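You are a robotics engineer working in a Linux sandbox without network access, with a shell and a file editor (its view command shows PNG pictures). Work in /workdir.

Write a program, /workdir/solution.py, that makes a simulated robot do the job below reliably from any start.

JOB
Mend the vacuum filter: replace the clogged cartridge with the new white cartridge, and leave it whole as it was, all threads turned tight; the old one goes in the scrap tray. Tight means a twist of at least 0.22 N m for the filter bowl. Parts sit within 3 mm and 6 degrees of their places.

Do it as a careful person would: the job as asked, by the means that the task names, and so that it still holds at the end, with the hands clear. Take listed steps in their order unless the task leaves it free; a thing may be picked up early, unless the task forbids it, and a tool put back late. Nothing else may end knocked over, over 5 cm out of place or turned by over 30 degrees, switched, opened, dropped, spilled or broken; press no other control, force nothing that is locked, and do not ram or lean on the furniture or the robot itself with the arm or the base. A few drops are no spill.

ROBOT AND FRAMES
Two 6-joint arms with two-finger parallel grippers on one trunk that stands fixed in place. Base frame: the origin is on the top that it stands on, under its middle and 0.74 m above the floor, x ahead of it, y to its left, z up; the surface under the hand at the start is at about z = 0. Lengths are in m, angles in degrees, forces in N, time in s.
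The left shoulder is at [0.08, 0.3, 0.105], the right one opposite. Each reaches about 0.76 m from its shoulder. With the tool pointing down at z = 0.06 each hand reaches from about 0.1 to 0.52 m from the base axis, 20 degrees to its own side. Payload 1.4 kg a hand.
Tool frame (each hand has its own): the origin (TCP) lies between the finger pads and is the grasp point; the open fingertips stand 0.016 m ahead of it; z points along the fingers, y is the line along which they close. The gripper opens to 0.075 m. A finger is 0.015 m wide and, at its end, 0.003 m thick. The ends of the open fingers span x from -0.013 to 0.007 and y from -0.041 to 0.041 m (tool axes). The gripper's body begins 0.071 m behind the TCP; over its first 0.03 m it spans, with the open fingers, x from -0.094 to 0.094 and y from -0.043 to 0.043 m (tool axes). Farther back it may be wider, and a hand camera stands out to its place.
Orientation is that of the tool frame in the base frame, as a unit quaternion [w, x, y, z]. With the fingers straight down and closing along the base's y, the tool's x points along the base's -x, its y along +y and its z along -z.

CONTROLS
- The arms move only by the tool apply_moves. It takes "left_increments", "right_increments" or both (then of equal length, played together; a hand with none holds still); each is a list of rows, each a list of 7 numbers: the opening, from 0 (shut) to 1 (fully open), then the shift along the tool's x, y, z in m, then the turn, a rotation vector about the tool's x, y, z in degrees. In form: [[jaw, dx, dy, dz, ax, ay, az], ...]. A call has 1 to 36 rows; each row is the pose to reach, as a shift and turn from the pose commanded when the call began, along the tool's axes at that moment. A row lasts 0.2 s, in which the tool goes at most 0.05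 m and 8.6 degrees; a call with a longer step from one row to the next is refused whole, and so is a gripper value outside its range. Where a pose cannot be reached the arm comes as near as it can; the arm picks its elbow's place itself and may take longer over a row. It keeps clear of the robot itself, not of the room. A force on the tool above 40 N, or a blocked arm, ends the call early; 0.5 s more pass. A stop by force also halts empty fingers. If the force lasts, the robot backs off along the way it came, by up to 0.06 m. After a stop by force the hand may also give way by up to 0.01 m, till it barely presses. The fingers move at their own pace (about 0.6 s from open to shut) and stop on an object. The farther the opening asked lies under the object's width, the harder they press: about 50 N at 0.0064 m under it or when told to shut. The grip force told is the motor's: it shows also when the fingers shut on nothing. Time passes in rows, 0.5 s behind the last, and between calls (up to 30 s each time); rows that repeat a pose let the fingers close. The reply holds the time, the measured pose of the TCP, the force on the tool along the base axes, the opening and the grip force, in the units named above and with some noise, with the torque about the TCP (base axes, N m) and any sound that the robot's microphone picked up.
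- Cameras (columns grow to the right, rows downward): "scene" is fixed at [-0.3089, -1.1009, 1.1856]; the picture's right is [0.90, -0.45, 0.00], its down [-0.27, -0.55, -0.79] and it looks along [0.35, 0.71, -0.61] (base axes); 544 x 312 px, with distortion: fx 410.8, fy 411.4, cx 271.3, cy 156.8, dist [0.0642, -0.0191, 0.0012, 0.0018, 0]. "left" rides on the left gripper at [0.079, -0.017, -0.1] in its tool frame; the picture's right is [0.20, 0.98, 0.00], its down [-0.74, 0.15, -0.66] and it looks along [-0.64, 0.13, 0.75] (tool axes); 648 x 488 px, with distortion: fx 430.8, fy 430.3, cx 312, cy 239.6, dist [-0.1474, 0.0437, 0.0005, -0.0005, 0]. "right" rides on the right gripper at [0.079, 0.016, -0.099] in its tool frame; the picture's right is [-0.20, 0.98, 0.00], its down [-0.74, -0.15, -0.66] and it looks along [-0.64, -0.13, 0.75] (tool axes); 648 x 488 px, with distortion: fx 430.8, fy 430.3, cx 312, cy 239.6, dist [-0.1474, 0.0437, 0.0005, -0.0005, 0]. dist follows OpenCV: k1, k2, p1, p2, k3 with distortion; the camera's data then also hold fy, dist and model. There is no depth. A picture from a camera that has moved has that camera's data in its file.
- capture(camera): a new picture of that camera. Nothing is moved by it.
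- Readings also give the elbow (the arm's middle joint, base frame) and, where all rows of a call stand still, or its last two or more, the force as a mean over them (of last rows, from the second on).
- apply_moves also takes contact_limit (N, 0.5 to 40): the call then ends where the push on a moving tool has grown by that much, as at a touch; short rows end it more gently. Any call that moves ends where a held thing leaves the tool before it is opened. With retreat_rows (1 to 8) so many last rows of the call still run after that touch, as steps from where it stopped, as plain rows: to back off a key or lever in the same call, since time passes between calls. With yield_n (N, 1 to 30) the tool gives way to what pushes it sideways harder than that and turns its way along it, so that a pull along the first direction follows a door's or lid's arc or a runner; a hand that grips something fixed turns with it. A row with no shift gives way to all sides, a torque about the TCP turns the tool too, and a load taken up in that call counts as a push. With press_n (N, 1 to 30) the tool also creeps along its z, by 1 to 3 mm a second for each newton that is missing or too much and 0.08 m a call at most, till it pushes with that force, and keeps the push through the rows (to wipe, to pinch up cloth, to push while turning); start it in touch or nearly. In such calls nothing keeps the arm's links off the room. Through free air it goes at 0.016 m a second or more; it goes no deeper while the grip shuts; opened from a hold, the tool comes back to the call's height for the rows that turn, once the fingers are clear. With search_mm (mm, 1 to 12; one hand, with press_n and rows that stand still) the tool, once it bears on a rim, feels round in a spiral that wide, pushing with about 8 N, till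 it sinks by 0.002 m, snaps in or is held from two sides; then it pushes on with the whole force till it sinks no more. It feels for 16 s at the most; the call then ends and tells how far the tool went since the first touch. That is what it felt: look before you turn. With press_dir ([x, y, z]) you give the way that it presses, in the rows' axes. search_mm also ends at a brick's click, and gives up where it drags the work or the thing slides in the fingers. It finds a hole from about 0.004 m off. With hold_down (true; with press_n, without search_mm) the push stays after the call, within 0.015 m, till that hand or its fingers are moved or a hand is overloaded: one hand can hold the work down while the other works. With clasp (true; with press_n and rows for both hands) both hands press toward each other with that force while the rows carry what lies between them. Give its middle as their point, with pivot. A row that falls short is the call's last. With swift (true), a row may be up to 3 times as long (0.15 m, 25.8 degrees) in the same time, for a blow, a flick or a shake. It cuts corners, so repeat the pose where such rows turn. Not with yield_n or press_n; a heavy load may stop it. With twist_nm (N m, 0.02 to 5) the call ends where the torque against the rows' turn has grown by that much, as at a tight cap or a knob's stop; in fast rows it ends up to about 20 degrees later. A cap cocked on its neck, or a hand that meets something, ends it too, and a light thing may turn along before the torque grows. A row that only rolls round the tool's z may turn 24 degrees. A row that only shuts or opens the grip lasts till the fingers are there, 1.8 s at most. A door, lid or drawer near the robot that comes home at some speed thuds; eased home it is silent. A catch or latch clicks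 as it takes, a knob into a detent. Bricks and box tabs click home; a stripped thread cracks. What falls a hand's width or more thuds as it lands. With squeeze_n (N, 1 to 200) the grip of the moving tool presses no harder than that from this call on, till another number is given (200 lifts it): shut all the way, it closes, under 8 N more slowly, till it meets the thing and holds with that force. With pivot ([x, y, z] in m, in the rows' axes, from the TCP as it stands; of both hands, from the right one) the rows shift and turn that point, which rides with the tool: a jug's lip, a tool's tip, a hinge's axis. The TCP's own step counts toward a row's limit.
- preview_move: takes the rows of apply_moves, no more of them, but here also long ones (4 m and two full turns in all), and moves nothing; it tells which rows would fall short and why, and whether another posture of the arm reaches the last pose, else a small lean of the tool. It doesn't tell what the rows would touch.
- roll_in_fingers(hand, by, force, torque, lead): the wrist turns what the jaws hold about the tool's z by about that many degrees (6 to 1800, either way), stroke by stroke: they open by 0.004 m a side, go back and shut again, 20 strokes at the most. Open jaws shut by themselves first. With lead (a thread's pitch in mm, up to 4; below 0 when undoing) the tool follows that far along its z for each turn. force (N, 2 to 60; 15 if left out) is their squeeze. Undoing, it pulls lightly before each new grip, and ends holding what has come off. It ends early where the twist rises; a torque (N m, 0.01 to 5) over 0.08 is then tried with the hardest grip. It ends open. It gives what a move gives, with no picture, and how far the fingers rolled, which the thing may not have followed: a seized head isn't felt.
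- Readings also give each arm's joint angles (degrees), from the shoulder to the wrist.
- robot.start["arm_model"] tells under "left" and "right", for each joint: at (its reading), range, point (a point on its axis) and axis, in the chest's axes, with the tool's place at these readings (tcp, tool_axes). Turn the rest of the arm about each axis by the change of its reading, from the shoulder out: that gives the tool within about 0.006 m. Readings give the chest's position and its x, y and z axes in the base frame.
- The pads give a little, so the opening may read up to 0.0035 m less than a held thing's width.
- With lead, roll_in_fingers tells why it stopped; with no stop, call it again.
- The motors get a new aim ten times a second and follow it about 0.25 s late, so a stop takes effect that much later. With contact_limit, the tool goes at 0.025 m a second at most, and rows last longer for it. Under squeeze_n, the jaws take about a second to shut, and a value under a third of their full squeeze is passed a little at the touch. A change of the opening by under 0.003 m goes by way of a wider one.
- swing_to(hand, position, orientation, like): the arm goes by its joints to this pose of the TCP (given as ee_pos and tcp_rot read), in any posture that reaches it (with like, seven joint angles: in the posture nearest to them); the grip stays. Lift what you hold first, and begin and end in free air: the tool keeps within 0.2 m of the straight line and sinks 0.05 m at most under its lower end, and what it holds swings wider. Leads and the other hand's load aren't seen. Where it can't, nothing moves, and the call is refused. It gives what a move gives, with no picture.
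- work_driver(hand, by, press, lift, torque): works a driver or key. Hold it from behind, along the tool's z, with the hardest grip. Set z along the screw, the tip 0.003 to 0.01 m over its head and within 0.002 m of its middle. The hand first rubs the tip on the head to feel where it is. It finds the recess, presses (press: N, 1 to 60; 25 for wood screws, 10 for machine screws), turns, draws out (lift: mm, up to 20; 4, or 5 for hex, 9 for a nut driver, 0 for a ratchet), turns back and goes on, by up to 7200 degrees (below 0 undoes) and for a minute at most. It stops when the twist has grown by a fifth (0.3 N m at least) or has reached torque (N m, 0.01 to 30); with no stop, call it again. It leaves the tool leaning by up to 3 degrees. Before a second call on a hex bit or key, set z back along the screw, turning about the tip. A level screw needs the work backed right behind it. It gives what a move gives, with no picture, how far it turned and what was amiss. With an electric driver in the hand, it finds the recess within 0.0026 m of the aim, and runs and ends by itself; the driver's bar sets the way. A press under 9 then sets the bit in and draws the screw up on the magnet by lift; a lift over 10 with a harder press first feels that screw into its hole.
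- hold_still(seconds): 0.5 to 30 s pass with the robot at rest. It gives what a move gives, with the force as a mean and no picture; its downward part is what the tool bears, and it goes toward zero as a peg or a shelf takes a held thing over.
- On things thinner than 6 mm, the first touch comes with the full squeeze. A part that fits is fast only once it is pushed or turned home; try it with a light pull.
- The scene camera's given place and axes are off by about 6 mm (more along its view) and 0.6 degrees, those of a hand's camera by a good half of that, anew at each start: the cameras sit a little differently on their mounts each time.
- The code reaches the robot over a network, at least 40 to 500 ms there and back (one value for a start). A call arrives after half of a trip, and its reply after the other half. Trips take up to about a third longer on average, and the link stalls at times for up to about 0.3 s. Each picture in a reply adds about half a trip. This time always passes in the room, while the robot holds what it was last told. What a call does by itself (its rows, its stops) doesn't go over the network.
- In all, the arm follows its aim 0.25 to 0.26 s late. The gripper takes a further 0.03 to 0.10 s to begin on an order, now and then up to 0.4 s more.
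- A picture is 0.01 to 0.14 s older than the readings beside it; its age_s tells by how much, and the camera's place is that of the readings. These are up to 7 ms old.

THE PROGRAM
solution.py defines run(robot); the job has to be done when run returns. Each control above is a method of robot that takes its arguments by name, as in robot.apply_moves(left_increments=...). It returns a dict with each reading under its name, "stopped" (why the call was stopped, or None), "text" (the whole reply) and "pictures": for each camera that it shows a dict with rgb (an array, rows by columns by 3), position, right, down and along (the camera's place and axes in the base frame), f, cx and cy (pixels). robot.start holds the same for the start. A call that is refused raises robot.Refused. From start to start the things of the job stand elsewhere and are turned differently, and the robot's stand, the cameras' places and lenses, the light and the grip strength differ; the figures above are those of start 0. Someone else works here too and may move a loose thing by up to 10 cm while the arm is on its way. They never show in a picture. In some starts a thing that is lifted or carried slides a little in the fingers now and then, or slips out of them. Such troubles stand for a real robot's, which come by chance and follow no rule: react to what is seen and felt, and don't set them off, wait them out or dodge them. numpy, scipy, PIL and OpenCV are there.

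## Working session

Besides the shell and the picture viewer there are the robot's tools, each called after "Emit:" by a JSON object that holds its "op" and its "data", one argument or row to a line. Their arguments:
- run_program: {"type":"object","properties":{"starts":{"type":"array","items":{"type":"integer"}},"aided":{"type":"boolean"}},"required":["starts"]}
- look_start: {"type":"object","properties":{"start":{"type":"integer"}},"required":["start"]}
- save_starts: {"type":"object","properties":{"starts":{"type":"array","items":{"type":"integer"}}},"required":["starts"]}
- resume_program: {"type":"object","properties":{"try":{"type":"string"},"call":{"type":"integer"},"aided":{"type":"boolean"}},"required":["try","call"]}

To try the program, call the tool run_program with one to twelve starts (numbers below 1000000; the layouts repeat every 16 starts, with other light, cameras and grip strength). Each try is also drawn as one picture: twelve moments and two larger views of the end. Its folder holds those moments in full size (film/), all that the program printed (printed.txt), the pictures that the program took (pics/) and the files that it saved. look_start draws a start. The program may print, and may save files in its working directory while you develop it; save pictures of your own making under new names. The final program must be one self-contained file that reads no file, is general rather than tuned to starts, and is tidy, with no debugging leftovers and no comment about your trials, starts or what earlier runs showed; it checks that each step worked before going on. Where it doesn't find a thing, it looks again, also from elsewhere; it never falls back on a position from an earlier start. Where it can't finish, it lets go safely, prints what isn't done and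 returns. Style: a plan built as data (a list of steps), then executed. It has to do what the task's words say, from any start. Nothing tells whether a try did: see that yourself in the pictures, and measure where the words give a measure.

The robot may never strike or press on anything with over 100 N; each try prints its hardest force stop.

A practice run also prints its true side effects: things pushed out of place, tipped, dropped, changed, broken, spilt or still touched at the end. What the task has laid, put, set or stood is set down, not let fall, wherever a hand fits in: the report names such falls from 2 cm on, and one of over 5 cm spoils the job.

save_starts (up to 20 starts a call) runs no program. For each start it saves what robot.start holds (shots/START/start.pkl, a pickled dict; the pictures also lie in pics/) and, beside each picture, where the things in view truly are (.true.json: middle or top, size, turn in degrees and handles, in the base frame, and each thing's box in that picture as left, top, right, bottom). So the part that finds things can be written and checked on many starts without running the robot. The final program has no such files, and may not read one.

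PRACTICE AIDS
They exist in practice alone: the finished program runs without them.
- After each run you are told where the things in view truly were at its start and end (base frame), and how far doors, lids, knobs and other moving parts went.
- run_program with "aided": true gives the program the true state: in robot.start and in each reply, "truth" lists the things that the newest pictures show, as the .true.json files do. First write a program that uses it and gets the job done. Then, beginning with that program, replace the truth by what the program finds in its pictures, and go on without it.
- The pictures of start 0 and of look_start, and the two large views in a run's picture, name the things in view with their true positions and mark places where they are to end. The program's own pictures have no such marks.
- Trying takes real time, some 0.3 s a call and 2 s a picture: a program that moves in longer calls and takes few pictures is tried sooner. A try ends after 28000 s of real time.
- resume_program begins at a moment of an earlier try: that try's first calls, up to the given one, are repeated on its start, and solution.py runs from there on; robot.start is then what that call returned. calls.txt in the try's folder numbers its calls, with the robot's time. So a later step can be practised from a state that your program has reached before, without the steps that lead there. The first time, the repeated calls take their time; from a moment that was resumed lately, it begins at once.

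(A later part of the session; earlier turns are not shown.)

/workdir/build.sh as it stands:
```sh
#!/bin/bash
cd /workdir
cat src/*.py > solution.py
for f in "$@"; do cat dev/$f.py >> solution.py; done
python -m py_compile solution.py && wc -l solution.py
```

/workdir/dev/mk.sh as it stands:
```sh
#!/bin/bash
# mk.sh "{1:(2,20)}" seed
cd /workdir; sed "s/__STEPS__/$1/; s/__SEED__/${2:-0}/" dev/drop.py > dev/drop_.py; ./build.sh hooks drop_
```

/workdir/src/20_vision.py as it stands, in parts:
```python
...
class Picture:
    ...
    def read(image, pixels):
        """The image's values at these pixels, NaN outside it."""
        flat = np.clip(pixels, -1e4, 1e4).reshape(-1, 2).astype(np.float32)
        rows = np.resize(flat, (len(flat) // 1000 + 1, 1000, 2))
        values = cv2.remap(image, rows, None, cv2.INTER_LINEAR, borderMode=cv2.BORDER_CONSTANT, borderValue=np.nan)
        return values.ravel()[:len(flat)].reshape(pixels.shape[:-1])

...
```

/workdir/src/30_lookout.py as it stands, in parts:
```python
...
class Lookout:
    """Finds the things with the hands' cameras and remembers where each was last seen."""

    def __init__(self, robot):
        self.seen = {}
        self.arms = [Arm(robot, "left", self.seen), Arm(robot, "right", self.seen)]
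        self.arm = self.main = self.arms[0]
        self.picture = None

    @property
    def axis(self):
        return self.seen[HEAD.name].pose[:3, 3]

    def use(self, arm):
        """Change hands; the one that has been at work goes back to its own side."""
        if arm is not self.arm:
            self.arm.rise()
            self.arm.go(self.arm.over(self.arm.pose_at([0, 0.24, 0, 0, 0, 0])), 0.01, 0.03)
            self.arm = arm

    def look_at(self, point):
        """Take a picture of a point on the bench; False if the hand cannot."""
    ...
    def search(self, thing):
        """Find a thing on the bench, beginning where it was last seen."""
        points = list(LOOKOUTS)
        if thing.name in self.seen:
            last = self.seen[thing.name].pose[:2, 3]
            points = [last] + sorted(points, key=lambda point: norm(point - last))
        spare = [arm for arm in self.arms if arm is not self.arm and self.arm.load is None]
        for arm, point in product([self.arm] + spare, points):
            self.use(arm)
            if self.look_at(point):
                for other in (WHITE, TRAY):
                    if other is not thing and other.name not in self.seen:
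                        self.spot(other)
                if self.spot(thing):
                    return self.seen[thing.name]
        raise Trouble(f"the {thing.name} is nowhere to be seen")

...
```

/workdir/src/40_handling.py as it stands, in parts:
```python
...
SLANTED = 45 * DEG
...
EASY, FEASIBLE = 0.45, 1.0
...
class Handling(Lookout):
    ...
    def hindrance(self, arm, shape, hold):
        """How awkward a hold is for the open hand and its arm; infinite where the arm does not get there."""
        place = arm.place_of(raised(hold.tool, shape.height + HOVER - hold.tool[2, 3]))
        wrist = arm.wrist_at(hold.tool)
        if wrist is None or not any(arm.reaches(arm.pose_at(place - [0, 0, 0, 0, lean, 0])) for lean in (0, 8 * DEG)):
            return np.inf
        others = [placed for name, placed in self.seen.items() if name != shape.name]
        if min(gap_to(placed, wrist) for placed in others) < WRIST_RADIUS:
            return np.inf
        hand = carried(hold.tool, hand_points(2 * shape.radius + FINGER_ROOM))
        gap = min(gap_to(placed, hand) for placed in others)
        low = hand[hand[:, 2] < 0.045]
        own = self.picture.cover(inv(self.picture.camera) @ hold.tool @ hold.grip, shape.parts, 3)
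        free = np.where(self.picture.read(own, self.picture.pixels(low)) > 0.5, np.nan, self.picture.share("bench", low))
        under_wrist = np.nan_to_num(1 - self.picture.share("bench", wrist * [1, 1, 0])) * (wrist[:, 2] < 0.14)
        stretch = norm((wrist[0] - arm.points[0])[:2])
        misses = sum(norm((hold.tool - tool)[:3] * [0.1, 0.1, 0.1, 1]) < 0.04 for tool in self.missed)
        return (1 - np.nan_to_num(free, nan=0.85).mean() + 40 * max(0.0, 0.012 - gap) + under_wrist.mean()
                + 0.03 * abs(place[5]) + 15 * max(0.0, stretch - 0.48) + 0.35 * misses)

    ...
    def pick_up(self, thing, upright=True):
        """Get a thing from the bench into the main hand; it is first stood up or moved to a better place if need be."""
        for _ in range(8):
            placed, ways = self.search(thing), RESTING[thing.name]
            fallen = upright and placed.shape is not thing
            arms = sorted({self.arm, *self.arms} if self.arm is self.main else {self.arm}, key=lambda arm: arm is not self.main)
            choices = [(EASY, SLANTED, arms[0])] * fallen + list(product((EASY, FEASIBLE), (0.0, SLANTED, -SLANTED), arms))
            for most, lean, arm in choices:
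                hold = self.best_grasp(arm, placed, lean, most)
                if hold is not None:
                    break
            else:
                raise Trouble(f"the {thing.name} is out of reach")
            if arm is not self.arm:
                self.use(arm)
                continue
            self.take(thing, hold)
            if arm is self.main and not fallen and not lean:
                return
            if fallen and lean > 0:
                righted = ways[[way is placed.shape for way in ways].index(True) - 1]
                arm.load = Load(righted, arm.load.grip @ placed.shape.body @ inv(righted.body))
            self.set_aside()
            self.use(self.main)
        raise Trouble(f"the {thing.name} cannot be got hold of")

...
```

```bash
cd /workdir; python - <<'E'
p='src/40_handling.py'; s=open(p).read()
s=s.replace("""            arms = sorted({self.arm, *self.arms} if self.arm is self.main else {self.arm}, key=lambda arm: arm is not self.main)
            choices = [(EASY, SLANTED, arms[0])] * fallen + list(product((EASY, FEASIBLE), (0.0, SLANTED, -SLANTED), arms))
""","""            arms = [self.arm, self.other] if self.arm is self.main else [self.arm]
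            choices = [(EASY, SLANTED, self.arm)] * fallen + list(product((EASY, FEASIBLE), (0.0, SLANTED, -SLANTED), arms))
""")
s=s.replace("stretch - 0.48","stretch - 0.46")
open(p,'w').write(s)
p='src/30_lookout.py'; s=open(p).read()
s=s.replace('''    def use(self, arm):''','''    @property
    def other(self):
        return self.arms[self.arm is self.arms[0]]

    def use(self, arm):''')
s=s.replace('''        spare = [arm for arm in self.arms if arm is not self.arm and self.arm.load is None]
        for arm, point in product([self.arm] + spare, points):''','''        for arm, point in product([self.arm, self.other] if self.arm.load is None else [self.arm], points):''')
open(p,'w').write(s)
E
dev/mk.sh "{1:(3,30)}" 0; grep -rh "preview" runs/*/log.txt | sort | uniq -c | sort -rn | head -10
```

```text
1316 solution.py
```

Emit:
{"op": "run_program", "data": {
  "starts": [0,5,12,13,14],
  "aided": true
}}

```text
start 0: the program ran to its end; ended at 404 s after 201 calls; force stops 0; side effects: none; picture: runs/022_start0/film.png
truly, at the start (base frame, m): white cartridge middle [0.2, 0.012, 0.024], turned -123.0 degrees; filter bowl middle [0.32, 0.1, 0.074], turned -90.0 degrees; clogged cartridge middle [0.32, 0.1, 0.076], turned -90.0 degrees; scrap tray top [0.263, 0.241, 0.004], turned -85.0 degrees; red cap middle [0.31, 0.395, 0.008], turned -180.0 degrees; scrap tray middle [0.263, 0.241, 0.018], turned -85.0 degrees; blue plug middle [0.37, 0.454, 0.008], turned -90.0 degrees; suction cup pack middle [0.18, -0.26, 0.018], turned -80.0 degrees; leaflet middle [0.58, 0.092, 0.133], turned -86.0 degrees; blue plug middle [0.37, 0.542, 0.008], turned -90.0 degrees; blue lead middle [0.254, 0.498, 0.003]; black plug middle [0.37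, 0.59, 0.008], turned -90.0 degrees; black lead middle [0.254, 0.634, 0.003]; black plug middle [0.37, 0.678, 0.008], turned -90.0 degrees
truly, at the end (base frame, m): white cartridge middle [0.32, 0.1, 0.076], turned 3.0 degrees; filter bowl middle [0.32, 0.1, 0.074], turned -46.0 degrees; clogged cartridge middle [0.264, 0.242, 0.028], turned -69.0 degrees; scrap tray top [0.263, 0.241, 0.004], turned -85.0 degrees; scrap tray middle [0.263, 0.241, 0.018], turned -85.0 degrees; suction cup pack middle [0.18, -0.26, 0.018], turned -80.0 degrees; leaflet middle [0.58, 0.092, 0.133], turned -86.0 degrees; blue plug middle [0.37, 0.454, 0.008], turned -90.0 degrees; blue lead middle [0.254, 0.498, 0.003]; blue plug middle [0.37, 0.542, 0.008], turned -90.0 degrees
['PRACTICE DROP bowl [232.2  74.8 115.3]', 'the bowl has slipped out of the fingers', 'The filter is mended.'] leant 0

start 5: the program ran to its end; ended at 579 s after 349 calls; force stops 2, the hardest at 70 N; side effects: none; picture: runs/022_start5/film.png
truly, at the start (base frame, m): white cartridge middle [0.219, 0.221, 0.024], turned 0.0 degrees; filter bowl middle [0.32, 0.15, 0.074], turned -90.0 degrees; clogged cartridge middle [0.32, 0.15, 0.076], turned -90.0 degrees; scrap tray top [0.309, 0.321, 0.004], turned -88.0 degrees; scrap tray middle [0.309, 0.321, 0.018], turned -88.0 degrees; red cap middle [0.31, 0.445, 0.008], turned -180.0 degrees; blue plug middle [0.37, 0.504, 0.008], turned -90.0 degrees; leaflet middle [0.581, 0.137, 0.133], turned -94.0 degrees; suction cup pack middle [0.18, -0.21, 0.018], turned -80.0 degrees; blue lead middle [0.254, 0.548, 0.003]; blue plug middle [0.37, 0.592, 0.008], turned -90.0 degrees; black lead middle [0.254, 0.684, 0.003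]
truly, at the end (base frame, m): white cartridge middle [0.32, 0.15, 0.076], turned -51.0 degrees; filter bowl middle [0.203, -0.057, 0.034], turned -149.0 degrees; clogged cartridge middle [0.309, 0.32, 0.028], turned -51.0 degrees; suction cup pack middle [0.18, -0.21, 0.018], turned -80.0 degrees; scrap tray middle [0.309, 0.321, 0.018], turned -88.0 degrees; leaflet middle [0.581, 0.137, 0.133], turned -94.0 degrees
['the fingers do not get round the bowl', 'something is in the way under the bowl', 'something is in the way under the bowl', 'something is in the way under the bowl', 'the force on the tool passed its limit at 45 N (the readings', 'the force on the tool passed its limit at 70 N (the readings', 'something is in the way under the bowl', 'set the bowl on its thread; screw the bowl tight'] leant 0

start 12: the program ran to its end; ended at 742 s after 391 calls; force stops 0; side effects: none; picture: runs/022_start12/film.png
truly, at the start (base frame, m): white cartridge middle [0.198, 0.068, 0.024], turned 115.0 degrees; filter bowl middle [0.32, 0.2, 0.074], turned -90.0 degrees; clogged cartridge middle [0.32, 0.2, 0.076], turned -90.0 degrees; scrap tray top [0.28, 0.372, 0.004], turned -116.0 degrees; scrap tray middle [0.28, 0.372, 0.018], turned -116.0 degrees; leaflet middle [0.563, 0.173, 0.133], turned -87.0 degrees; red cap middle [0.31, 0.495, 0.008], turned -180.0 degrees; blue plug middle [0.37, 0.554, 0.008], turned -90.0 degrees; suction cup pack middle [0.18, -0.16, 0.018], turned -80.0 degrees; blue lead middle [0.254, 0.598, 0.003]
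truly, at the end (base frame, m): white cartridge middle [0.32, 0.2, 0.076], turned -167.0 degrees; filter bowl middle [0.32, 0.2, 0.074], turned -154.0 degrees; clogged cartridge middle [0.28, 0.371, 0.028], turned -49.0 degrees; scrap tray top [0.28, 0.372, 0.004], turned -116.0 degrees; scrap tray middle [0.28, 0.372, 0.018], turned -116.0 degrees; leaflet middle [0.563, 0.173, 0.133], turned -87.0 degrees; suction cup pack middle [0.18, -0.16, 0.018], turned -80.0 degrees; red cap middle [0.31, 0.495, 0.008], turned -180.0 degrees; blue plug middle [0.37, 0.554, 0.008], turned -90.0 degrees; blue lead middle [0.254, 0.598, 0.003]
['PRACTICE DROP bowl [203.9  66.2 121.8]', 'the bowl has slipped out of the fingers', 'the left arm does not reach that far', 'the fingers do not get round the bowl', 'the fingers do not get round the bowl', 'The filter is mended.'] leant 0

start 13: the program ran to its end; ended at 380 s after 204 calls; force stops 0; side effects: none; picture: runs/022_start13/film.png
truly, at the start (base frame, m): white cartridge middle [0.259, 0.046, 0.024], turned 16.0 degrees; filter bowl middle [0.32, 0.2, 0.074], turned -90.0 degrees; clogged cartridge middle [0.32, 0.2, 0.076], turned -90.0 degrees; scrap tray top [0.25, 0.366, 0.004], turned -68.0 degrees; scrap tray middle [0.25, 0.366, 0.018], turned -68.0 degrees; leaflet middle [0.587, 0.164, 0.133], turned -83.0 degrees; suction cup pack middle [0.18, -0.16, 0.018], turned -80.0 degrees; blue plug middle [0.37, 0.554, 0.008], turned -90.0 degrees; blue lead middle [0.254, 0.598, 0.003]; blue plug middle [0.37, 0.642, 0.008], turned -90.0 degrees; black plug middle [0.37, 0.69, 0.008], turned -90.0 degrees; label feeder middle [0.396, -0.735, 0.038], turned -90.0 degrees
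truly, at the end (base frame, m): white cartridge middle [0.32, 0.2, 0.076], turned 65.0 degrees; filter bowl middle [0.32, 0.2, 0.074], turned -105.0 degrees; clogged cartridge middle [0.251, 0.367, 0.028], turned -51.0 degrees; scrap tray top [0.25, 0.366, 0.004], turned -68.0 degrees; scrap tray middle [0.25, 0.366, 0.018], turned -68.0 degrees; suction cup pack middle [0.18, -0.16, 0.018], turned -80.0 degrees; leaflet middle [0.587, 0.164, 0.133], turned -83.0 degrees; blue plug middle [0.37, 0.554, 0.008], turned -90.0 degrees; blue lead middle [0.254, 0.598, 0.003]; label feeder middle [0.396, -0.735, 0.038], turned -90.0 degrees
['PRACTICE DROP bowl [188.5  76.2 120.4]', 'the bowl has slipped out of the fingers', 'The filter is mended.'] leant 0

start 14: the program ran to its end; ended at 424 s after 249 calls; force stops 0; side effects: none; picture: runs/022_start14/film.png
truly, at the start (base frame, m): white cartridge middle [0.247, 0.103, 0.024], turned 50.0 degrees; filter bowl middle [0.32, 0.2, 0.074], turned -90.0 degrees; clogged cartridge middle [0.32, 0.2, 0.076], turned -90.0 degrees; scrap tray top [0.259, 0.322, 0.004], turned -74.0 degrees; scrap tray middle [0.259, 0.322, 0.018], turned -74.0 degrees; leaflet middle [0.564, 0.167, 0.133], turned -103.0 degrees; suction cup pack middle [0.18, -0.16, 0.018], turned -80.0 degrees; label feeder middle [0.396, -0.735, 0.038], turned -90.0 degrees
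truly, at the end (base frame, m): white cartridge middle [0.32, 0.2, 0.076], turned 79.0 degrees; filter bowl middle [0.202, -0.06, 0.034], turned -41.0 degrees; clogged cartridge middle [0.258, 0.322, 0.028], turned -70.0 degrees; scrap tray top [0.259, 0.322, 0.004], turned -74.0 degrees; suction cup pack middle [0.18, -0.16, 0.018], turned -80.0 degrees; scrap tray middle [0.259, 0.322, 0.018], turned -74.0 degrees; leaflet middle [0.564, 0.167, 0.133], turned -103.0 degrees; fitting pack middle [0.21, -0.675, 0.014], turned -95.0 degrees; label feeder middle [0.396, -0.735, 0.038], turned -90.0 degrees
['something is in the way under the bowl', 'something is in the way under the bowl', 'something is in the way under the bowl', 'something is in the way under the bowl', 'something is in the way under the bowl', 'something is in the way under the bowl', 'something is in the way under the bowl', 'set the bowl on its thread; screw the bowl tight'] leant 0
```

```bash
cd /workdir; cat dev/g.sh dev/v.sh; grep -n -v "^ " runs/022_start14/log.txt; grep -n "STEP" runs/022_start14/log.txt
```

```text
#!/bin/bash
# g.sh run pattern occurrence nlines : compact log after a pattern
f=/workdir/runs/$1/log.txt; n=$(grep -n "$2" $f | sed -n "${3}p" | cut -d: -f1)
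sed -n "$n,$((n+$4))p" $f | sed "s/  */ /g; s/'//g; s/\[ /[/g; s/-0\. /0 /g; s/\. / /g; s/ Tz [-0-9.]*//; s/stopped in row.*/STOP/; s/contact_limit/cl/; s/(${DROPT:-[wc]}, ([^)]*))//g; s/ q4.*q6 [-0-9]*//" | cut -c1-${W:-130}
#!/bin/bash
# v.sh run from to : compact log
awk -v a=$2 -v b=$3 '{ if ($1 ~ /^#/) n=substr($1,2)+0; if (n>=a && n<=b) print }' /workdir/runs/$1/log.txt | sed "s/'//g; s/  */ /g; s/\[ /[/g; s/ q4.*q6 [-0-9]*//; s/stopped in row [0-9]* (.* hand): /STOP /; s/contact_limit/cl/; s/the force on the tool changed.*//; s/; the commanded.*//; s/-0\. /0 /g; s/\. / /g" | cut -c1-${W:-160}
87:PRACTICE DROP bowl [300.6 169.7 113.5]
91:unscrew the bowl and set it aside: the bowl has slipped out of the fingers
235:set the bowl on its thread: something is in the way under the bowl
250:set the bowl on its thread: something is in the way under the bowl
264:set the bowl on its thread: something is in the way under the bowl
279:set the bowl on its thread: something is in the way under the bowl
294:set the bowl on its thread: something is in the way under the bowl
308:set the bowl on its thread: something is in the way under the bowl
324:letting go: something is in the way under the bowl
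330:Not done: set the bowl on its thread; screw the bowl tight
1: STEP find the filter
19: STEP unscrew the bowl and set it aside
105: STEP put the clogged cartridge in the scrap tray
136: STEP fit the white cartridge
187: STEP set the bowl on its thread
```

```bash
cd /workdir; sed -n 187,252p runs/022_start14/log.txt | sed "s/  */ /g; s/'//g; s/\[ /[/g" | cut -c1-210
```

```text
 STEP set the bowl on its thread
 #135 l t249 2r j0.72 [4.2 -23. -1.4] [0.5 -0.6 5.7] p [270.5 186.1 156.6] F [-1.2, -0.4, -1.6] Tz 0.07 w54.3 q4 78 q6 -1 
 #136 look l tool [266.9 189. 154.2] (w, ([320, 200, 76], 79.0, 0)) (b, ([90, 22, 27], 75.0, 90)) (c, ([258, 322, 28], -70.0, 0))
 #137 l t251 2r j0.72 [12.4 -16.2 -1.5] [0.4 0.7 3.9] p [253.5 177.4 157.4] F [2.5, -2.1, 1.9] Tz 0.08 w54.3 q4 79 q6 -1 
 #138 look l tool [249.9 179.8 155.2] (w, ([320, 200, 76], 79.0, 0)) (b, ([90, 22, 27], 75.0, 90)) (c, ([258, 322, 28], -70.0, 0))
 #139 l t254 9r j0.72 [-54.3 126.6 1. ] [-2.1 -0.8 -23.9] p [366.7 255.8 158.7] F [-4.0, 0.8, -3.1] Tz -0.04 w54.3 q4 80 q6 -1 
 #140 look l tool [362.8 257. 156.2] (w, ([320, 200, 76], 79.0, 0)) (b, ([90, 22, 27], 75.0, 90)) (c, ([258, 322, 28], -70.0, 0))
 #141 l t259 16r j0.72 [195.7 -137.5 -12.5] [4.5 1.5 49.6] p [154.3 147.4 157.8] F [1.2, -0.8, 0.1] Tz 0.0 w54.3 q4 80 q6 -1 
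 #142 look l tool [153. 151.3 155.7] (w, ([320, 200, 76], 79.0, 0)) (b, ([90, 22, 27], 75.0, 90)) (c, ([258, 322, 28], -70.0, 0))
 found bowl h27 [89.9 0.4 4.6] [-0.5 -4.7 -7.6] 0.85 110
 best_grasp left lean 45 most 0.45 cost 0.12 place [-82.5 303.4 27. -43.4 11.7 74.9]
 #144 l t262 1r j0.96 [-0. -0. 0.] [0. -0. -0.] p [153.4 147.7 157.8] F [1.1, -0.6, 1.3] Tz 0.06 w72.3 q4 80 q6 -1 
 #145 l t264 11r j0.96 [-100.4 -120.8 13.2] [1.2 2.1 -50.6] p [102.2 0.1 157. ] F [0.4, -1.0, 0.5] Tz -0.02 w72.3 q4 78 q6 65 
 #146 l t267 8r j0.96 [-1.2 4.8 71.5] [0.1 44.9 -0.3] p [104.6 -5. 82.9] F [-3.9, 2.7, -0.1] Tz -0.01 w72.3 q4 84 q6 40 
 #147 l t268 1r j0.96 [3.5 2.7 -0.4] [-0.9 1.1 -0.2] p [105.7 -6.4 82. ] F [0.3, -1.9, -1.4] Tz -0.01 w72.3 q4 84 q6 39 
 #148 l t269 1r j0.96 [5.2 3.7 -0.3] [-0.9 1.1 -1.2] p [103.3 -3.6 81.4] F [1.3, -2.7, -1.9] Tz -0.05 w72.3 q4 84 q6 39 
 #149 l t270 1r j0.96 [3.4 1.3 -2.4] [-0.6 0.5 -0.7] p [103.2 -3.5 81.4] F [1.1, -2.6, -2.8] Tz -0.03 w72.3 q4 84 q6 39 
 #150 look l tool [100.4 -2.2 82.4] (w, ([320, 200, 76], 79.0, 0)) (b, ([90, 22, 27], 75.0, 90)) (c, ([258, 322, 28], -70.0, 0))
 found bowl h27 [75.5 6.1 3.2] [0.4 -2.8 -12.1] 0.98 175
 level -> [71.6 6. 0. ] yaw -12.1 slant [-1.1 5.3] lift -6.9 roll 74 last fit 0.08 11
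 #151 l t272 2r j0.96 [11.4 3.7 16.4] [-4.2 -2.1 2.3] p [82.2 6.1 82.6] F [1.0, -1.3, -1.7] Tz -0.02 w72.3 q4 84 q6 40 
 #152 l t273 1r j0.96 [-5.4 -2.5 1.7] [0.3 -1.2 0.8] p [82.4 5. 80.2] F [-2.2, 3.5, -0.6] Tz -0.01 w72.3 q4 84 q6 40 
 #153 l t274 1r j0.96 [-3.4 -1.7 0.2] [0.7 -0.8 0.7] p [83. 5.4 80.2] F [-0.4, 0.8, 0.0] Tz 0.0 w72.3 q4 84 q6 40 
 #154 l t274 1r j0.96 [-3. -2.2 0.6] [0.8 -0.7 0.6] p [84.1 3.1 78.3] F [0.4, -1.2, 0.1] Tz -0.02 w72.3 q4 83 q6 40 
 #155 l t278 13r j0.96 [-32.1 3.3 34.8] [0.3 0. 0.1] {contact_limit: 12} p [84.4 3. 31.6] F [0.6, -0.7, 0.3] Tz 0.02 w72.3 q4 74 q6 40 
 #156 look l tool [81.3 4.2 28.5] (w, ([320, 200, 76], 79.0, 0)) (b, ([90, 22, 27], 75.0, 90)) (c, ([258, 322, 28], -70.0, 0))
 level -> [72.8 3.7 0. ] yaw -11.8 slant [-1.3 6.1] lift -5.8 roll 74 last fit 0.85 212
 #157 l t279 1r j0.96 [-3.2 -2. 0.9] [0.7 -0.2 0.2] {contact_limit: 12} p [86.2 -0.3 28.8] F [3.2, -5.6, 3.5] Tz -0.34 w72.2 q4 73 q6 40 
 #158 look l tool [83.2 0.9 26.4] (w, ([320, 200, 76], 79.0, 0)) (b, ([90, 22, 27], 75.0, 90)) (c, ([258, 322, 28], -70.0, 0))
 level -> [72.8 3.1 0. ] yaw -11.7 slant [-0.6 7.4] lift -5.6 roll 75 last fit 0.90 230
 #159 l t281 1r j0.00 [0. 0. 0.] [0. 0. 0.] {squeeze_n: 30} p [85.5 0.5 28.3] F [1.3, -3.3, 2.2] Tz -0.07 w52.0 q4 73 q6 40 
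 #160 l t283 5r j0.00 [26.7 -3.6 -29.6] [-0. -0. -0.] p [86. -0.3 64.9] F [0.9, -0.9, -2.4] Tz -0.05 w52.0 q4 79 q6 40 
 load bowl [-11.7 -0.5 26.3] [0.8 -44.7 0.3] fit 0.80 204 foot [73. 3.1 35.7]
 #161 look l tool [82.9 0.8 62.7] (w, ([320, 200, 76], 79.0, 0)) (b, ([91, 21, 62], 74.0, 90)) (c, ([258, 322, 28], -70.0, 0))
 #162 l t286 8r j0.00 [62.3 -9.4 -71.7] [1.4 -44.5 -0. ] p [88.8 0.3 163.3] F [1.2, -3.9, 3.0] Tz 0.01 w52.0 q4 77 q6 65 
 #163 l t289 9r j0.00 [-79.8 87. -4.6] [-2.8 -1.9 50.2] p [182.4 68.3 160.2] F [1.5, -1.7, 1.2] Tz -0.01 w51.8 q4 77 q6 1 
 load bowl [32. -0.2 31. ] [0.3 45.1 0.8] fit 0.81 279 foot [165.6 100.6 123.7]
 #164 look l tool [181.3 72.6 154.5] (w, ([320, 200, 76], 79.0, 0)) (b, ([191, 96, 147], -36.0, 45)) (c, ([258, 322, 28], -70.0, 0))
 #166 l t292 8r j0.00 [-101.7 -69.9 11.9] [1.3 -0.3 11.3] p [170.8 -53.3 160.1] F [-0.3, 4.6, -3.8] Tz 0.02 w51.8 q4 83 q6 0 
 #167 l t294 8r j0.00 [7.2 -0.5 56.5] [-0.2 -44.9 -0. ] p [171.6 -52.3 102.9] F [-0.9, -0.5, 2.3] Tz 0.01 w51.8 q4 6 q6 -0 
 hover [170. -50. -0.] [-72.3 366.4 94.3 0.4 -44.3 -0.3]
 load bowl [32.6 -0.2 31.3] [0.5 46.4 0.7] fit 0.69 236 foot [172.2 -47.8 49. ]
 #168 look l tool [172.6 -49.2 94.1] (w, ([320, 200, 76], 79.0, 0)) (b, ([188, -33, 68], -55.0, 5)) (c, ([258, 322, 28], -70.0, 0))
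 #169 l t297 5r j0.00 [24.4 -3.2 18.8] [0.4 -2. -0. ] p [167.3 -52.2 72.6] F [0.3, 0.2, 0.9] Tz -0.01 w51.8 q4 -5 q6 -0 
 #170 l t298 1r j0.00 [-0.3 2.8 1.7] [-0.3 -0. -0.4] p [171.4 -53.7 71.6] F [0.6, -1.9, 0.9] Tz 0.04 w51.8 q4 -6 q6 -0 
 #171 l t299 8r j0.00 [23.1 -0.9 15.3] [-0.3 0.3 0. ] {contact_limit: 9} p [173.5 -61.6 72.5] F [0.4, -1.6, -2.2] Tz 0.01 w51.8 q4 -10 q6 -0 stopped in row 5 (left hand): the force on the tool changed by as muc
 #172 l t301 9r j0.00 [29. -0.6 7.9] [-0.3 3. 0.1] {contact_limit: 9} p [173.2 -61.6 72.3] F [-0.3, -0.2, -2.8] Tz -0.04 w51.7 q4 -10 q6 -0 stopped in row 4 (left hand): the force on the tool changed by as much
 #173 l t303 9r j0.00 [28.8 -0.3 8.1] [-0.2 2.6 0.1] {contact_limit: 9} p [173.8 -63.7 72.7] F [-0.1, -0.5, -0.4] Tz 0.01 w51.7 q4 -11 q6 -0 stopped in row 4 (left hand): the force on the tool changed by as muc
set the bowl on its thread: something is in the way under the bowl
 #174 l t305 9r j0.00 [-74.6 1. -46.5] [0. 49.6 -0. ] p [172.7 -65.9 159.6] F [-2.2, 7.2, -3.3] Tz -0.04 w51.7 q4 85 q6 0 
 #175 l t308 9r j0.00 [125. 51.2 -17. ] [-1.9 -0. -11.2] p [184. 70.6 160.8] F [1.6, -4.1, 2.3] Tz -0.03 w51.7 q4 78 q6 1 
 load bowl [33.1 -0.4 29.8] [0.7 47.6 0.6] fit 0.79 273 foot [166.9 104.2 126.3]
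 #176 look l tool [183.2 74.9 155.6] (w, ([320, 200, 76], 79.0, 0)) (b, ([193, 98, 148], -34.0, 48)) (c, ([258, 322, 28], -70.0, 0))
 #178 l t311 8r j0.00 [-102.7 -72.4 11.2] [1.8 -0.9 11.1] p [170.8 -55.2 162.5] F [-2.2, 7.9, -5.2] Tz -0.04 w51.7 q4 83 q6 0 
 #179 l t313 8r j0.00 [10.2 -0.6 58.3] [-0.1 -46.9 -0.2] p [171.5 -50.2 101.7] F [-0.3, -2.8, 0.4] Tz 0.07 w51.7 q4 3 q6 -0 
 #180 l t314 1r j0.00 [-2.9 -1.7 1.1] [0.4 -1.1 0.1] p [170.5 -53.3 102.7] F [1.4, -2.3, 0.4] Tz 0.06 w51.7 q4 1 q6 -0 
 hover [170. -50. 0.] [-72.5 367.2 93.9 0.1 -47.7 -0.1]
 load bowl [33.1 -0.3 30. ] [0.5 47.5 0.7] fit 0.71 245 foot [171.1 -50.7 49.1]
 #181 look l tool [171.4 -50.6 93.8] (w, ([320, 200, 76], 79.0, 0)) (b, ([188, -35, 66], -54.0, 4)) (c, ([258, 322, 28], -70.0, 0))
 #182 l t317 5r j0.00 [25.9 -1.3 17.1] [-0.1 0.4 0. ] p [169. -54. 71.7] F [-0.5, 0.8, 1.7] Tz 0.03 w51.7 q4 -7 q6 -0 
 #183 l t319 9r j0.00 [23.3 1.5 16. ] [-0.2 0. -0.2] {contact_limit: 9} p [171.7 -63.5 73.2] F [0.8, -0.5, -1.1] Tz 0.02 w51.7 q4 -13 q6 -0 stopped in row 6 (left hand): the force on the tool changed by as much
 #184 l t320 9r j0.00 [30.6 1.8 6.9] [-0.3 3.5 -0. ] {contact_limit: 9} p [173. -63.9 73.3] F [0.9, -1.7, -0.9] Tz 0.0 w51.7 q4 -14 q6 -0 stopped in row 4 (left hand): the force on the tool changed by as much a
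 #185 l t322 9r j0.00 [31.1 0.7 6.2] [-0.1 3.7 -0. ] {contact_limit: 9} p [173.3 -65.4 73.8] F [0.1, -1.6, -1.8] Tz -0.03 w51.7 q4 -15 q6 -0 stopped in row 4 (left hand): the force on the tool changed by as muc
set the bowl on its thread: something is in the way under the bowl
 #186 l t324 9r j0.00 [-75.6 1. -42.7] [0.1 52. 0. ] p [174.7 -67.9 159.7] F [0.6, -4.2, 0.7] Tz -0.01 w51.2 q4 85 q6 0 
 #187 l t327 9r j0.00 [127.3 50.3 -17.5] [-1.8 0.2 -11. ] p [182.6 72.3 160.5] F [1.0, -3.4, 1.4] Tz 0.03 w51.2 q4 78 q6 1 
```

```bash
cd /workdir; grep -n -v "^ " runs/022_start5/log.txt | cut -c1-200; grep -n "STEP" runs/022_start5/log.txt; n=$(grep -n "passed its limit" runs/022_start5/log.txt | head -1 | cut -d: -f1); sed -n "$((n-22)),$((n+22))p" runs/022_start5/log.txt | sed "s/  */ /g; s/'//g; s/\[ /[/g; s/(w, ([^)]*))//; s/(c, ([^)]*))//" | cut -c1-190
```

```text
82:PRACTICE DROP bowl [291.5 124.4 113.6]
86:unscrew the bowl and set it aside: the bowl has slipped out of the fingers
301:set the bowl on its thread: the fingers do not get round the bowl
362:set the bowl on its thread: something is in the way under the bowl
379:set the bowl on its thread: something is in the way under the bowl
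397:set the bowl on its thread: something is in the way under the bowl
409:set the bowl on its thread: the left hand was stopped on its way: stopped in row 5 (left hand): the force on the tool passed its limit at 45 N (the readings are from after the stop); the commanded
421:set the bowl on its thread: the left hand was stopped on its way: stopped in row 4 (left hand): the force on the tool passed its limit at 70 N (the readings are from after the stop); the commanded
439:letting go: something is in the way under the bowl
445:Not done: set the bowl on its thread; screw the bowl tight
1: STEP find the filter
20: STEP unscrew the bowl and set it aside
100: STEP put the clogged cartridge in the scrap tray
132: STEP fit the white cartridge
188: STEP set the bowl on its thread
 #303 l t501 1r j0.00 [-2. -0.9 1.7] [0.6 -0.9 0.1] p [172.2 -53.8 97.4] F [-1.5, 2.0, 1.0] Tz 0.07 w51.8 q4 -16 q6 -1 
 hover [170. -50. 0.] [-72.5 367.3 92.6 0.7 -54. -0.2]
 load bowl [34.8 -1.1 24.4] [1.2 54.5 -0.2] fit 0.65 220 foot [169.3 -51.4 50.8]
 #304 look l tool [170. -51.9 93.3]  (b, ([196, -37, 58], -155.0, 1)) 
 #305 l t503 5r j0.00 [30.2 -0. 12.9] [-0.6 -0.5 0.1] p [172. -59.1 75.2] F [0.8, 4.6, 4.0] Tz -0.08 w51.8 q4 -30 q6 -1 
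 #306 l t505 2r j0.00 [11.2 1.6 -1.1] [-0.2 2.8 0.2] p [172.7 -59.2 74.3] F [0.0, 0.7, 4.0] Tz -0.06 w51.8 q4 -30 q6 -0 
 #307 l t506 2r j0.00 [10.4 1.1 -1.7] [-0.2 2.6 0.6] p [172.9 -59.1 72.9] F [-1.2, 0.8, 9.2] Tz -0.04 w51.8 q4 -29 q6 -0 
 #308 l t507 1r j0.00 [9.2 0.9 -2.1] [-0.3 2.2 0.4] p [172.2 -58.7 72.1] F [-0.6, -1.9, 9.5] Tz 0.01 w51.8 q4 -28 q6 -0 
 #309 l t509 10r j0.00 [33.8 0.9 9.5] [-0.3 1.6 0.6] {contact_limit: 9} p [172.6 -61.9 74.5] F [-0.5, 2.2, 0.5] Tz -0.05 w51.7 q4 -32 q6 -0 stopped in row 4 (left hand): the force on the too
 #310 l t511 11r j0.00 [37.5 1.5 6.2] [-0.6 3.6 0.5] {contact_limit: 9} p [173.2 -63.4 75. ] F [1.1, -1.1, -3.5] Tz -0.06 w51.7 q4 -33 q6 -0 stopped in row 5 (left hand): the force on the to
 #311 l t512 11r j0.00 [38.7 1.4 4.4] [-0.5 4.4 0.6] {contact_limit: 9} p [173.7 -65.8 75.7] F [0.4, -0.7, -2.5] Tz 0.0 w51.7 q4 -36 q6 -0 stopped in row 4 (left hand): the force on the tool
set the bowl on its thread: something is in the way under the bowl
 #312 l t515 10r j0.00 [-75.4 1.4 -23.8] [0.5 60.1 0. ] p [173.7 -69.2 153.4] F [-2.0, 7.1, -2.8] Tz 0.03 w51.7 q4 80 q6 0 
 #313 l t518 9r j0.00 [123.2 53.6 -22.3] [-2.5 -0.3 -10.8] p [185.9 67.2 155.3] F [2.2, -3.7, 2.0] Tz -0.02 w51.7 q4 73 q6 1 
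 load bowl [36.4 -1.2 21.4] [1.5 59.1 -0.3] fit 0.65 218 foot [163.9 102.8 134.3]
 #314 look l tool [182.4 71.4 155.5]  (b, ([198, 96, 146], -146.0, 59)) 
 #316 l t522 8r j0.00 [-99.4 -70.3 16.6] [2.1 -0.4 11. ] p [174.6 -56.1 154.9] F [-0.8, 4.5, -2.4] Tz -0.02 w51.7 q4 78 q6 0 
 #317 l t525 10r j0.00 [14.2 -2.6 55.8] [-1.4 -58.5 -0.1] p [172.7 -50.9 96.8] F [-1.0, 0.8, 1.7] Tz 0.08 w51.4 q4 -23 q6 -1 
 #318 l t526 1r j0.00 [-1.3 -1.4 1.5] [0.1 -1. -0.2] p [171. -52.7 97.2] F [0.3, 1.6, 1.8] Tz 0.02 w51.4 q4 -25 q6 -1 
 hover [170. -50. 0.] [-72.6 366.3 92.1 1.7 -59. 0.1]
 load bowl [37.1 -0.8 19.9] [1.3 59.8 -0.1] fit 0.49 165 foot [168.9 -48.7 50.8]
 #319 look l tool [169.4 -50.7 92.9]  (b, ([198, -37, 56], -150.0, 3)) 
 #320 l t529 5r j0.00 [30.3 -0.3 12.6] [-0. -0.8 -0.3] p [172. -55.3 75.3] F [-0.4, 1.1, 5.2] Tz -0.12 w51.4 q4 -36 q6 -0 stops so far: 1, the hardest at 45 N stopped in row 5 (left hand): t
set the bowl on its thread: the left hand was stopped on its way: stopped in row 5 (left hand): the force on the tool passed its limit at 45 N (the readings are from after the stop); the com
 #321 l t532 10r j0.00 [-75.9 1.1 -23.5] [0.3 60.4 0. ] p [172.8 -58.8 151.1] F [-0.9, 5.7, -2.8] Tz -0.05 w51.4 q4 78 q6 1 stops so far: 1, the hardest at 45 N
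 #322 l t534 8r j0.00 [111.9 53.5 -22.5] [-1.5 0.1 -9.9] p [187.1 66.9 156. ] F [0.6, -3.1, 0.8] Tz 0.0 w51.4 q4 74 q6 0 stops so far: 1, the hardest at 45 N
 load bowl [36.5 -0.8 21.4] [1.1 59.4 -0. ] fit 0.61 204 foot [165.7 103.1 135.1]
 #323 look l tool [183.7 71.2 156.3]  (b, ([199, 96, 146], -146.0, 59)) 
 #325 l t538 8r j0.00 [-98.9 -70.6 17. ] [2.1 -0.5 10.6] p [173. -55.6 154.4] F [-0.9, 5.2, -3.3] Tz -0.02 w51.4 q4 78 q6 0 stops so far: 1, the hardest at 45 N
 #326 l t541 10r j0.00 [13.2 -0.7 55.5] [-1.4 -59.1 0.2] p [173.5 -51. 97.1] F [-0.8, -1.8, 1.8] Tz 0.05 w51.3 q4 -25 q6 -1 stops so far: 1, the hardest at 45 N
 #327 l t542 1r j0.00 [-0.9 -2.2 1. ] [0.9 -0.6 -0.5] p [171.1 -52.3 97.5] F [-0.3, -4.4, -0.3] Tz 0.07 w51.3 q4 -26 q6 -1 stops so far: 1, the hardest at 45 N
 hover [170. -50. 0.] [-72.6 366. 92.4 0.5 -59.5 -0.3]
 load bowl [40.5 -0.7 22.7] [1. 61.7 0.1] fit 0.42 142 foot [168.8 -49.5 46.6]
 #328 look l tool [169.4 -50.5 93.1]  (b, ([196, -39, 54], -150.0, 5)) 
 #329 l t545 4r j0.00 [27.2 0.2 8.8] [-0.5 -2.3 -0.1] p [171.8 -54.1 80.8] F [-0.5, 7.2, 10.4] Tz -0.17 w51.3 q4 -38 q6 -0 stops so far: 2, the hardest at 70 N stopped in row 4 (left hand): 
set the bowl on its thread: the left hand was stopped on its way: stopped in row 4 (left hand): the force on the tool passed its limit at 70 N (the readings are from after the stop); the com
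 #330 l t548 10r j0.00 [-71.5 1.1 -19. ] [0.2 62.4 0. ] p [172.9 -56.7 152.6] F [-2.0, 7.0, -2.4] Tz 0.04 w51.3 q4 78 q6 0 stops so far: 2, the hardest at 70 N
 #331 l t550 8r j0.00 [110.6 51.5 -21.5] [-2. 0.3 -10.5] p [188.3 65.2 155.2] F [1.3, -3.3, 1.4] Tz 0.05 w51.3 q4 74 q6 0 stops so far: 2, the hardest at 70 N
 load bowl [38.4 -0.7 23.6] [0.8 58.7 0.2] fit 0.63 212 foot [166. 103. 132.4]
 #332 look l tool [184.7 69.2 155.6]  (b, ([199, 95, 144], -145.0, 55)) 
 #334 l t554 8r j0.00 [-96.7 -70.3 15.5] [2.1 -0.7 10.5] p [173. -54. 156.] F [-1.0, 6.5, -4.1] Tz -0.01 w51.3 q4 77 q6 0 stops so far: 2, the hardest at 70 N
 #335 l t557 10r j0.00 [12.1 -1.3 54.5] [-0.5 -57.9 0.3] p [171.8 -50.9 98.2] F [-0.5, -4.5, 0.0] Tz -0.02 w51.3 q4 -22 q6 -1 stops so far: 2, the hardest at 70 N
 #336 l t558 1r j0.00 [-2.5 -0.4 0.8] [0.2 -1. -0.4] p [172.2 -51.8 99.9] F [-0.7, -1.8, -0.4] Tz 0.07 w51.3 q4 -23 q6 -1 stops so far: 2, the hardest at 70 N
 hover [170. -50. 0.] [-72.4 365.8 94.8 0.3 -58.6 0. ]
 load bowl [36.5 -0.3 26.2] [0.1 54.2 0.5] fit 0.64 217 foot [171.2 -53.1 50.9]
```

```bash
cd /workdir; f=runs/022_start5/log.txt;  sed -n "262,301p" $f | sed "s/  */ /g; s/'//g; s/\[ /[/g; s/(w, ([^)]*))//; s/(c, ([^)]*))//; s/{contact_limit: \([0-9]*\)}/cl\1/; s/Tz [-0-9.]* //" | cut -c1-150
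```

```text
 #205 l t346 11r j0.00 [-89.9 -75. 11.1] [0.8 1.1 -69.2] p [164.6 -49.2 150.5] F [-1.0, 3.5, -2.3] w52.3 q4 77 q6 74 
 #206 l t348 8r j0.00 [4. 7.3 71.9] [-0.5 -47.7 -0.4] p [161.9 -50.1 77.8] F [0.7, 3.0, -0.1] w52.3 q4 65 q6 101 
 hover [170. -50. 0.] [-74.4 364.6 77.9 47. -5.3 82.4]
 load bowl [13.8 -0.3 27.4] [0.2 48.6 -0.9] fit 0.52 83 foot [168.5 -50.4 49.8]
 #207 look l tool [157.8 -52.1 78.4]  (b, ([204, -24, 70], -82.0, 89)) 
 #208 l t351 5r j0.00 [23.2 3.6 21.6] [0.5 -1.3 0.3] p [163. -50.2 46.1] F [0.5, -0.2, 1.3] w52.3 q4 57 q6 101 
 #209 l t353 8r j0.00 [21.3 3.2 17.4] [-0.2 0. 0.6] cl9 p [164.6 -49.7 34.8] F [-0.5, -2.1, -0.3] w52.2 q4 55 q6 101 stopped in row 7 (left hand): the
 #210 l t354 1r j0.96 [0. 0. 0.] [0. -0. -0.] p [163.8 -49.9 34.9] F [-0.9, -1.7, -1.3] w72.1 q4 55 q6 101 
 #211 l t356 4r j0.96 [-39.3 -5.3 -32.2] [-0. -0. 0.] p [164.1 -50.1 86. ] F [0.9, 3.8, -0.9] w72.1 q4 66 q6 101 
 #212 l t359 9r j0.96 [-50.7 -6.7 -38.8] [0.6 49.1 0. ] p [166.2 -49.8 149.7] F [-1.5, 4.6, -2.7] w72.1 q4 77 q6 74 
 #213 l t362 13r j0.96 [-2.4 28.2 -3.7] [-0.1 0.1 79.3] p [165.2 -21.7 150.3] F [2.1, -3.7, 0.7] w72.1 q4 79 q6 -0 
 #214 look l tool [162.4 -17.1 155.5]  (b, ([205, -18, 27], -83.0, 91)) 
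 found bowl h27 [176.8 -41.3 10. ] [-1.5 3.9 6.4] 1.00 135
 best_grasp left lean 45 most 0.45 cost 0.09 place [-69.6 362.8 27. -43.7 10.9 75.9]
 #216 l t365 1r j0.96 [0. 0. 0.] [-0. -0. 0.] p [165. -21.6 150.2] F [0.8, -2.8, 2.4] w72.1 q4 79 q6 -0 
 #217 l t368 13r j0.96 [-24.7 21.3 2.7] [-0.1 -0.9 -78.5] p [192.1 -37.4 150.8] F [-1.6, 3.9, -3.1] w72.1 q4 77 q6 68 
 #218 l t371 8r j0.96 [4. 6.9 73.6] [-0.1 45.1 0. ] p [203.2 -54.7 68.4] F [-6.4, 5.7, -0.3] w72.2 q4 79 q6 45 
 #219 l t372 2r j0.96 [15.5 14.9 -2.5] [-4.5 3.3 -3.8] p [202.4 -55.5 68.6] F [-7.1, 5.5, 0.6] w72.5 q4 80 q6 45 
 #220 l t373 2r j0.96 [14.7 15.7 -3. ] [-4.5 3. -3.7] p [199.6 -52.7 66.7] F [-1.9, 0.3, -1.6] w72.4 q4 80 q6 45 
 #221 l t374 1r j0.96 [13.5 12.5 -5.3] [-3.8 2.8 -3. ] p [199.3 -49.8 65.1] F [-1.1, -1.9, -3.3] w72.3 q4 80 q6 45 
 #222 look l tool [194.6 -50.7 73.4]  (b, ([205, -22, 27], -83.0, 90)) 
 level -> [177.3 -37.6 0. ] yaw 7.4 slant [-0.5 6.9] lift 2.8 roll 74 last fit 0.61 95
 #223 l t376 1r j0.96 [8. 14.8 -0.2] [-2.5 2.8 -3.4] p [195.7 -46. 64.5] F [-6.7, 5.8, -3.8] w72.3 q4 80 q6 45 
 #224 l t377 1r j0.96 [5. 10.9 -1.3] [-1.7 2.5 -3. ] p [194.8 -43.8 63.5] F [-0.7, -1.9, -2.9] w72.3 q4 80 q6 45 
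 #225 l t378 1r j0.96 [4.8 8.5 -2.1] [-1.5 2.1 -2.5] p [193.2 -40.3 64.1] F [-1.5, -1.8, -3.7] w72.3 q4 80 q6 45 
 #226 l t379 1r j0.96 [3.1 5.1 -2. ] [-1.4 1.6 -1.8] p [191.5 -38. 64.2] F [1.7, -4.7, -4.2] w72.3 q4 80 q6 46 
 #227 l t383 13r j0.96 [-29.1 9.4 32.3] [-1.3 1.3 -1.1] cl12 p [177.2 -18.9 33.2] F [-4.1, 2.9, 1.0] w72.0 q4 79 q6 44 
 #228 look l tool [172.9 -20.5 39.8]  (b, ([203, -14, 27], -86.0, 90)) 
 level -> [180.3 -27.9 0. ] yaw 4.8 slant [-1.8 7.7] lift 0.4 roll 80 last fit 0.12 23
 #229 l t386 7r j0.96 [-19.2 -8.9 -4.6] [1.2 -4.9 5.1] cl12 p [191.4 -21.5 26.2] F [0.3, -1.1, -1.0] w72.1 q4 78 q6 43 
 #230 look l tool [186.8 -22.8 30.5]  (b, ([203, -14, 27], -86.0, 90)) 
 level -> [181.5 -28.7 0. ] yaw 5.1 slant [-1.5 7.4] lift 0.4 roll 75 last fit 0.94 227
 #231 l t388 2r j0.96 [-5.8 -5.3 -0. ] [1.3 -1.1 1.6] cl12 p [194.6 -25.1 22.5] F [-4.2, 4.2, 0.9] w72.1 q4 77 q6 42 
 #232 look l tool [190. -26.5 27.1]  (b, ([203, -14, 27], -86.0, 90)) 
 level -> [180.7 -29.6 0. ] yaw 5.0 slant [-1.1 8.3] lift 0.5 roll 73 last fit 0.88 217
 #233 l t390 1r j0.96 [-0.6 -2.2 -0.1] [1.4 0.2 0.7] cl12 p [195.5 -25.4 23.5] F [6.0, -4.7, 1.0] w72.1 q4 76 q6 42 
 #234 look l tool [190.8 -26.5 27.5]  (b, ([203, -14, 27], -86.0, 90)) 
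 level -> [181.3 -29.4 0. ] yaw 5.1 slant [-0.8 9.2] lift 0.4 roll 74 last fit 0.89 219
 #235 l t392 1r j0.96 [-0.7 -2. 0.5] [1.4 0.3 1. ] cl12 p [195.8 -25.6 24.4] F [2.6, -2.4, 6.4] w72.2 q4 76 q6 41 
set the bowl on its thread: the fingers do not get round the bowl
```

```bash
cd /workdir; f=runs/022_start12/log.txt; grep -n -v "^ " $f | cut -c1-120; n=$(grep -n "do not get round" $f | head -1 | cut -d: -f1); sed -n "$((n-32)),${n}p" $f | sed "s/  */ /g; s/'//g; s/\[ /[/g; s/(w, ([^)]*))//; s/(c, ([^)]*))//; s/{contact_limit: \([0-9]*\)}/cl\1/; s/Tz [-0-9.]* //" | cut -c1-150
```

```text
78:PRACTICE DROP bowl [203.9  66.2 121.8]
82:unscrew the bowl and set it aside: the bowl has slipped out of the fingers
225:set the bowl on its thread: the left arm does not reach that far
293:set the bowl on its thread: the fingers do not get round the bowl
329:set the bowl on its thread: the fingers do not get round the bowl
526:The filter is mended.
 #189 l t351 5r j0.00 [1.5 -3.5 77.9] [0.6 0.4 0. ] p [165.3 -49.6 80.4] F [1.0, -4.2, 0.9] w52.8 q4 68 q6 -53 
 hover [170. -50. 0.] [-72.7 365.6 77.4 -0.1 0.3 -59.7]
 load bowl [1.5 -0. 27.8] [-0.1 -0.8 -179.9] fit 0.66 173 foot [168.9 -47.9 49.3]
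 #190 look l tool [167.9 -49.3 77. ]  (b, ([176, -38, 73], 143.0, 88)) 
 #191 l t353 5r j0.00 [-0.4 1.1 31.3] [0.2 -0.4 0.1] p [167.5 -52.2 50.1] F [-0.3, -1.8, 0.5] w52.8 q4 63 q6 -54 
 #192 l t356 9r j0.00 [-0.6 -2.6 29.3] [-0.1 -0.2 -0.4] cl9 p [166.6 -52.8 34.6] F [-1.1, 6.2, 0.3] w52.8 q4 60 q6 -54 stopped in row 7 (left hand): t
 #193 l t357 1r j0.96 [-0. -0. 0.] [0. -0. -0.] p [166.9 -53.1 35. ] F [-2.4, 1.9, 0.0] w71.8 q4 60 q6 -54 
 #194 l t359 4r j0.96 [-0.6 1.6 -54. ] [0. 0. 0.] p [166.6 -52.5 87.5] F [-1.1, -0.6, -2.1] w71.8 q4 71 q6 -54 
 #195 l t361 5r j0.96 [-0.6 2.2 -70.4] [-0.8 -0.1 -0. ] p [166.8 -52.8 160.5] F [-0.5, 5.8, -3.6] w71.8 q4 87 q6 -54 
 #196 l t364 10r j0.96 [20.4 -29.4 0.7] [-0. 0.5 -60.7] p [157.7 -18.3 157.2] F [0.7, -4.5, 2.1] w71.8 q4 85 q6 1 
 #197 look l tool [159.1 -15.5 153.9]  (b, ([176, -38, 27], 132.0, 91)) 
 found bowl h27 [169. -47.2 3.7] [-0.8 0.3 50.4] 0.99 135
 best_grasp left lean 45 most 0.45 cost 0.10 place [-71.2 358.4 27. -38.3 -23.6 121.7]
 #199 l t366 1r j0.96 [-0. -0. 0.] [-0. 0. 0.] p [158. -18.8 157.4] F [-0.8, 0.3, -0.9] w71.8 q4 85 q6 1 
 #200 l t371 19r j0.96 [-25.5 13.6 0.8] [0.1 0.2 -122.5] p [179.2 -38.2 157.4] F [-0.9, 3.7, -3.3] w71.8 q4 82 q6 115 
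 #201 l t374 8r j0.96 [1. 2.7 70.3] [0.3 45.2 -0. ] p [178.9 -39.4 87.7] F [-0.2, -0.7, 0.6] w71.8 q4 38 q6 100 
 #202 look l tool [175.5 -39.4 86.3]  (b, ([176, -38, 27], 132.0, 91)) 
 level -> [166. -49. 0.] yaw 48.6 slant [-2.2 1.8] lift -4.2 roll 122 last fit 0.66 117
 #203 l t375 1r j0.96 [-5.4 1.5 10.3] [-1.7 -1.5 1.3] p [175.4 -40.7 76.9] F [-2.8, 2.6, 0.2] w71.8 q4 39 q6 98 
 #204 l t379 13r j0.96 [-33. 1.1 34.3] [0.4 -0.6 0.4] cl12 p [175.2 -41.6 33.9] F [-1.0, 0.9, 9.2] w71.7 q4 28 q6 99 
 #205 look l tool [172.1 -41.6 31.2]  (b, ([176, -38, 27], 132.0, 91)) 
 level -> [168.8 -47.6 0. ] yaw 47.9 slant [-0.4 2.8] lift -9.7 roll 121 last fit 0.55 139
 #206 l t381 2r j0.96 [-1.5 -1.8 -3.1] [-0.7 1.7 0.8] cl12 p [176.5 -40.6 35.8] F [-3.0, 0.7, 6.7] w71.8 q4 31 q6 97 
 #207 look l tool [173.7 -40.2 27.5]  (b, ([176, -38, 27], 132.0, 91)) 
 level -> [169.9 -46.7 0. ] yaw 47.9 slant [-0.4 3.2] lift -8.9 roll 121 last fit 0.88 229
 #208 l t383 1r j0.96 [-2.7 -1.6 -1. ] [0.9 -0.2 1.8] cl12 p [177.4 -39.7 36.4] F [-3.9, 1.3, 13.0] w71.8 q4 31 q6 96 
 #209 look l tool [174.2 -39.5 29.4]  (b, ([176, -38, 27], 132.0, 91)) 
 level -> [170.4 -46.3 0. ] yaw 47.9 slant [-0.2 2.3] lift -8.6 roll 120 last fit 0.87 222
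 #210 l t385 1r j0.96 [-3.5 -1.7 0. ] [0.3 -1.1 1. ] cl12 p [177.7 -39.2 36.4] F [0.4, -2.0, 11.8] w71.7 q4 31 q6 96 
 #211 look l tool [174.6 -39.1 29.4]  (b, ([176, -38, 27], 132.0, 91)) 
 level -> [170.7 -46. 0. ] yaw 48.0 slant [-0.2 2.5] lift -7.8 roll 120 last fit 0.87 223
 #212 l t387 2r j0.96 [-3.8 -1.7 0.5] [0.4 -1. 1. ] cl12 p [177.8 -38.2 36.4] F [-4.9, -3.2, 9.9] w71.8 q4 31 q6 96 
set the bowl on its thread: the fingers do not get round the bowl
```

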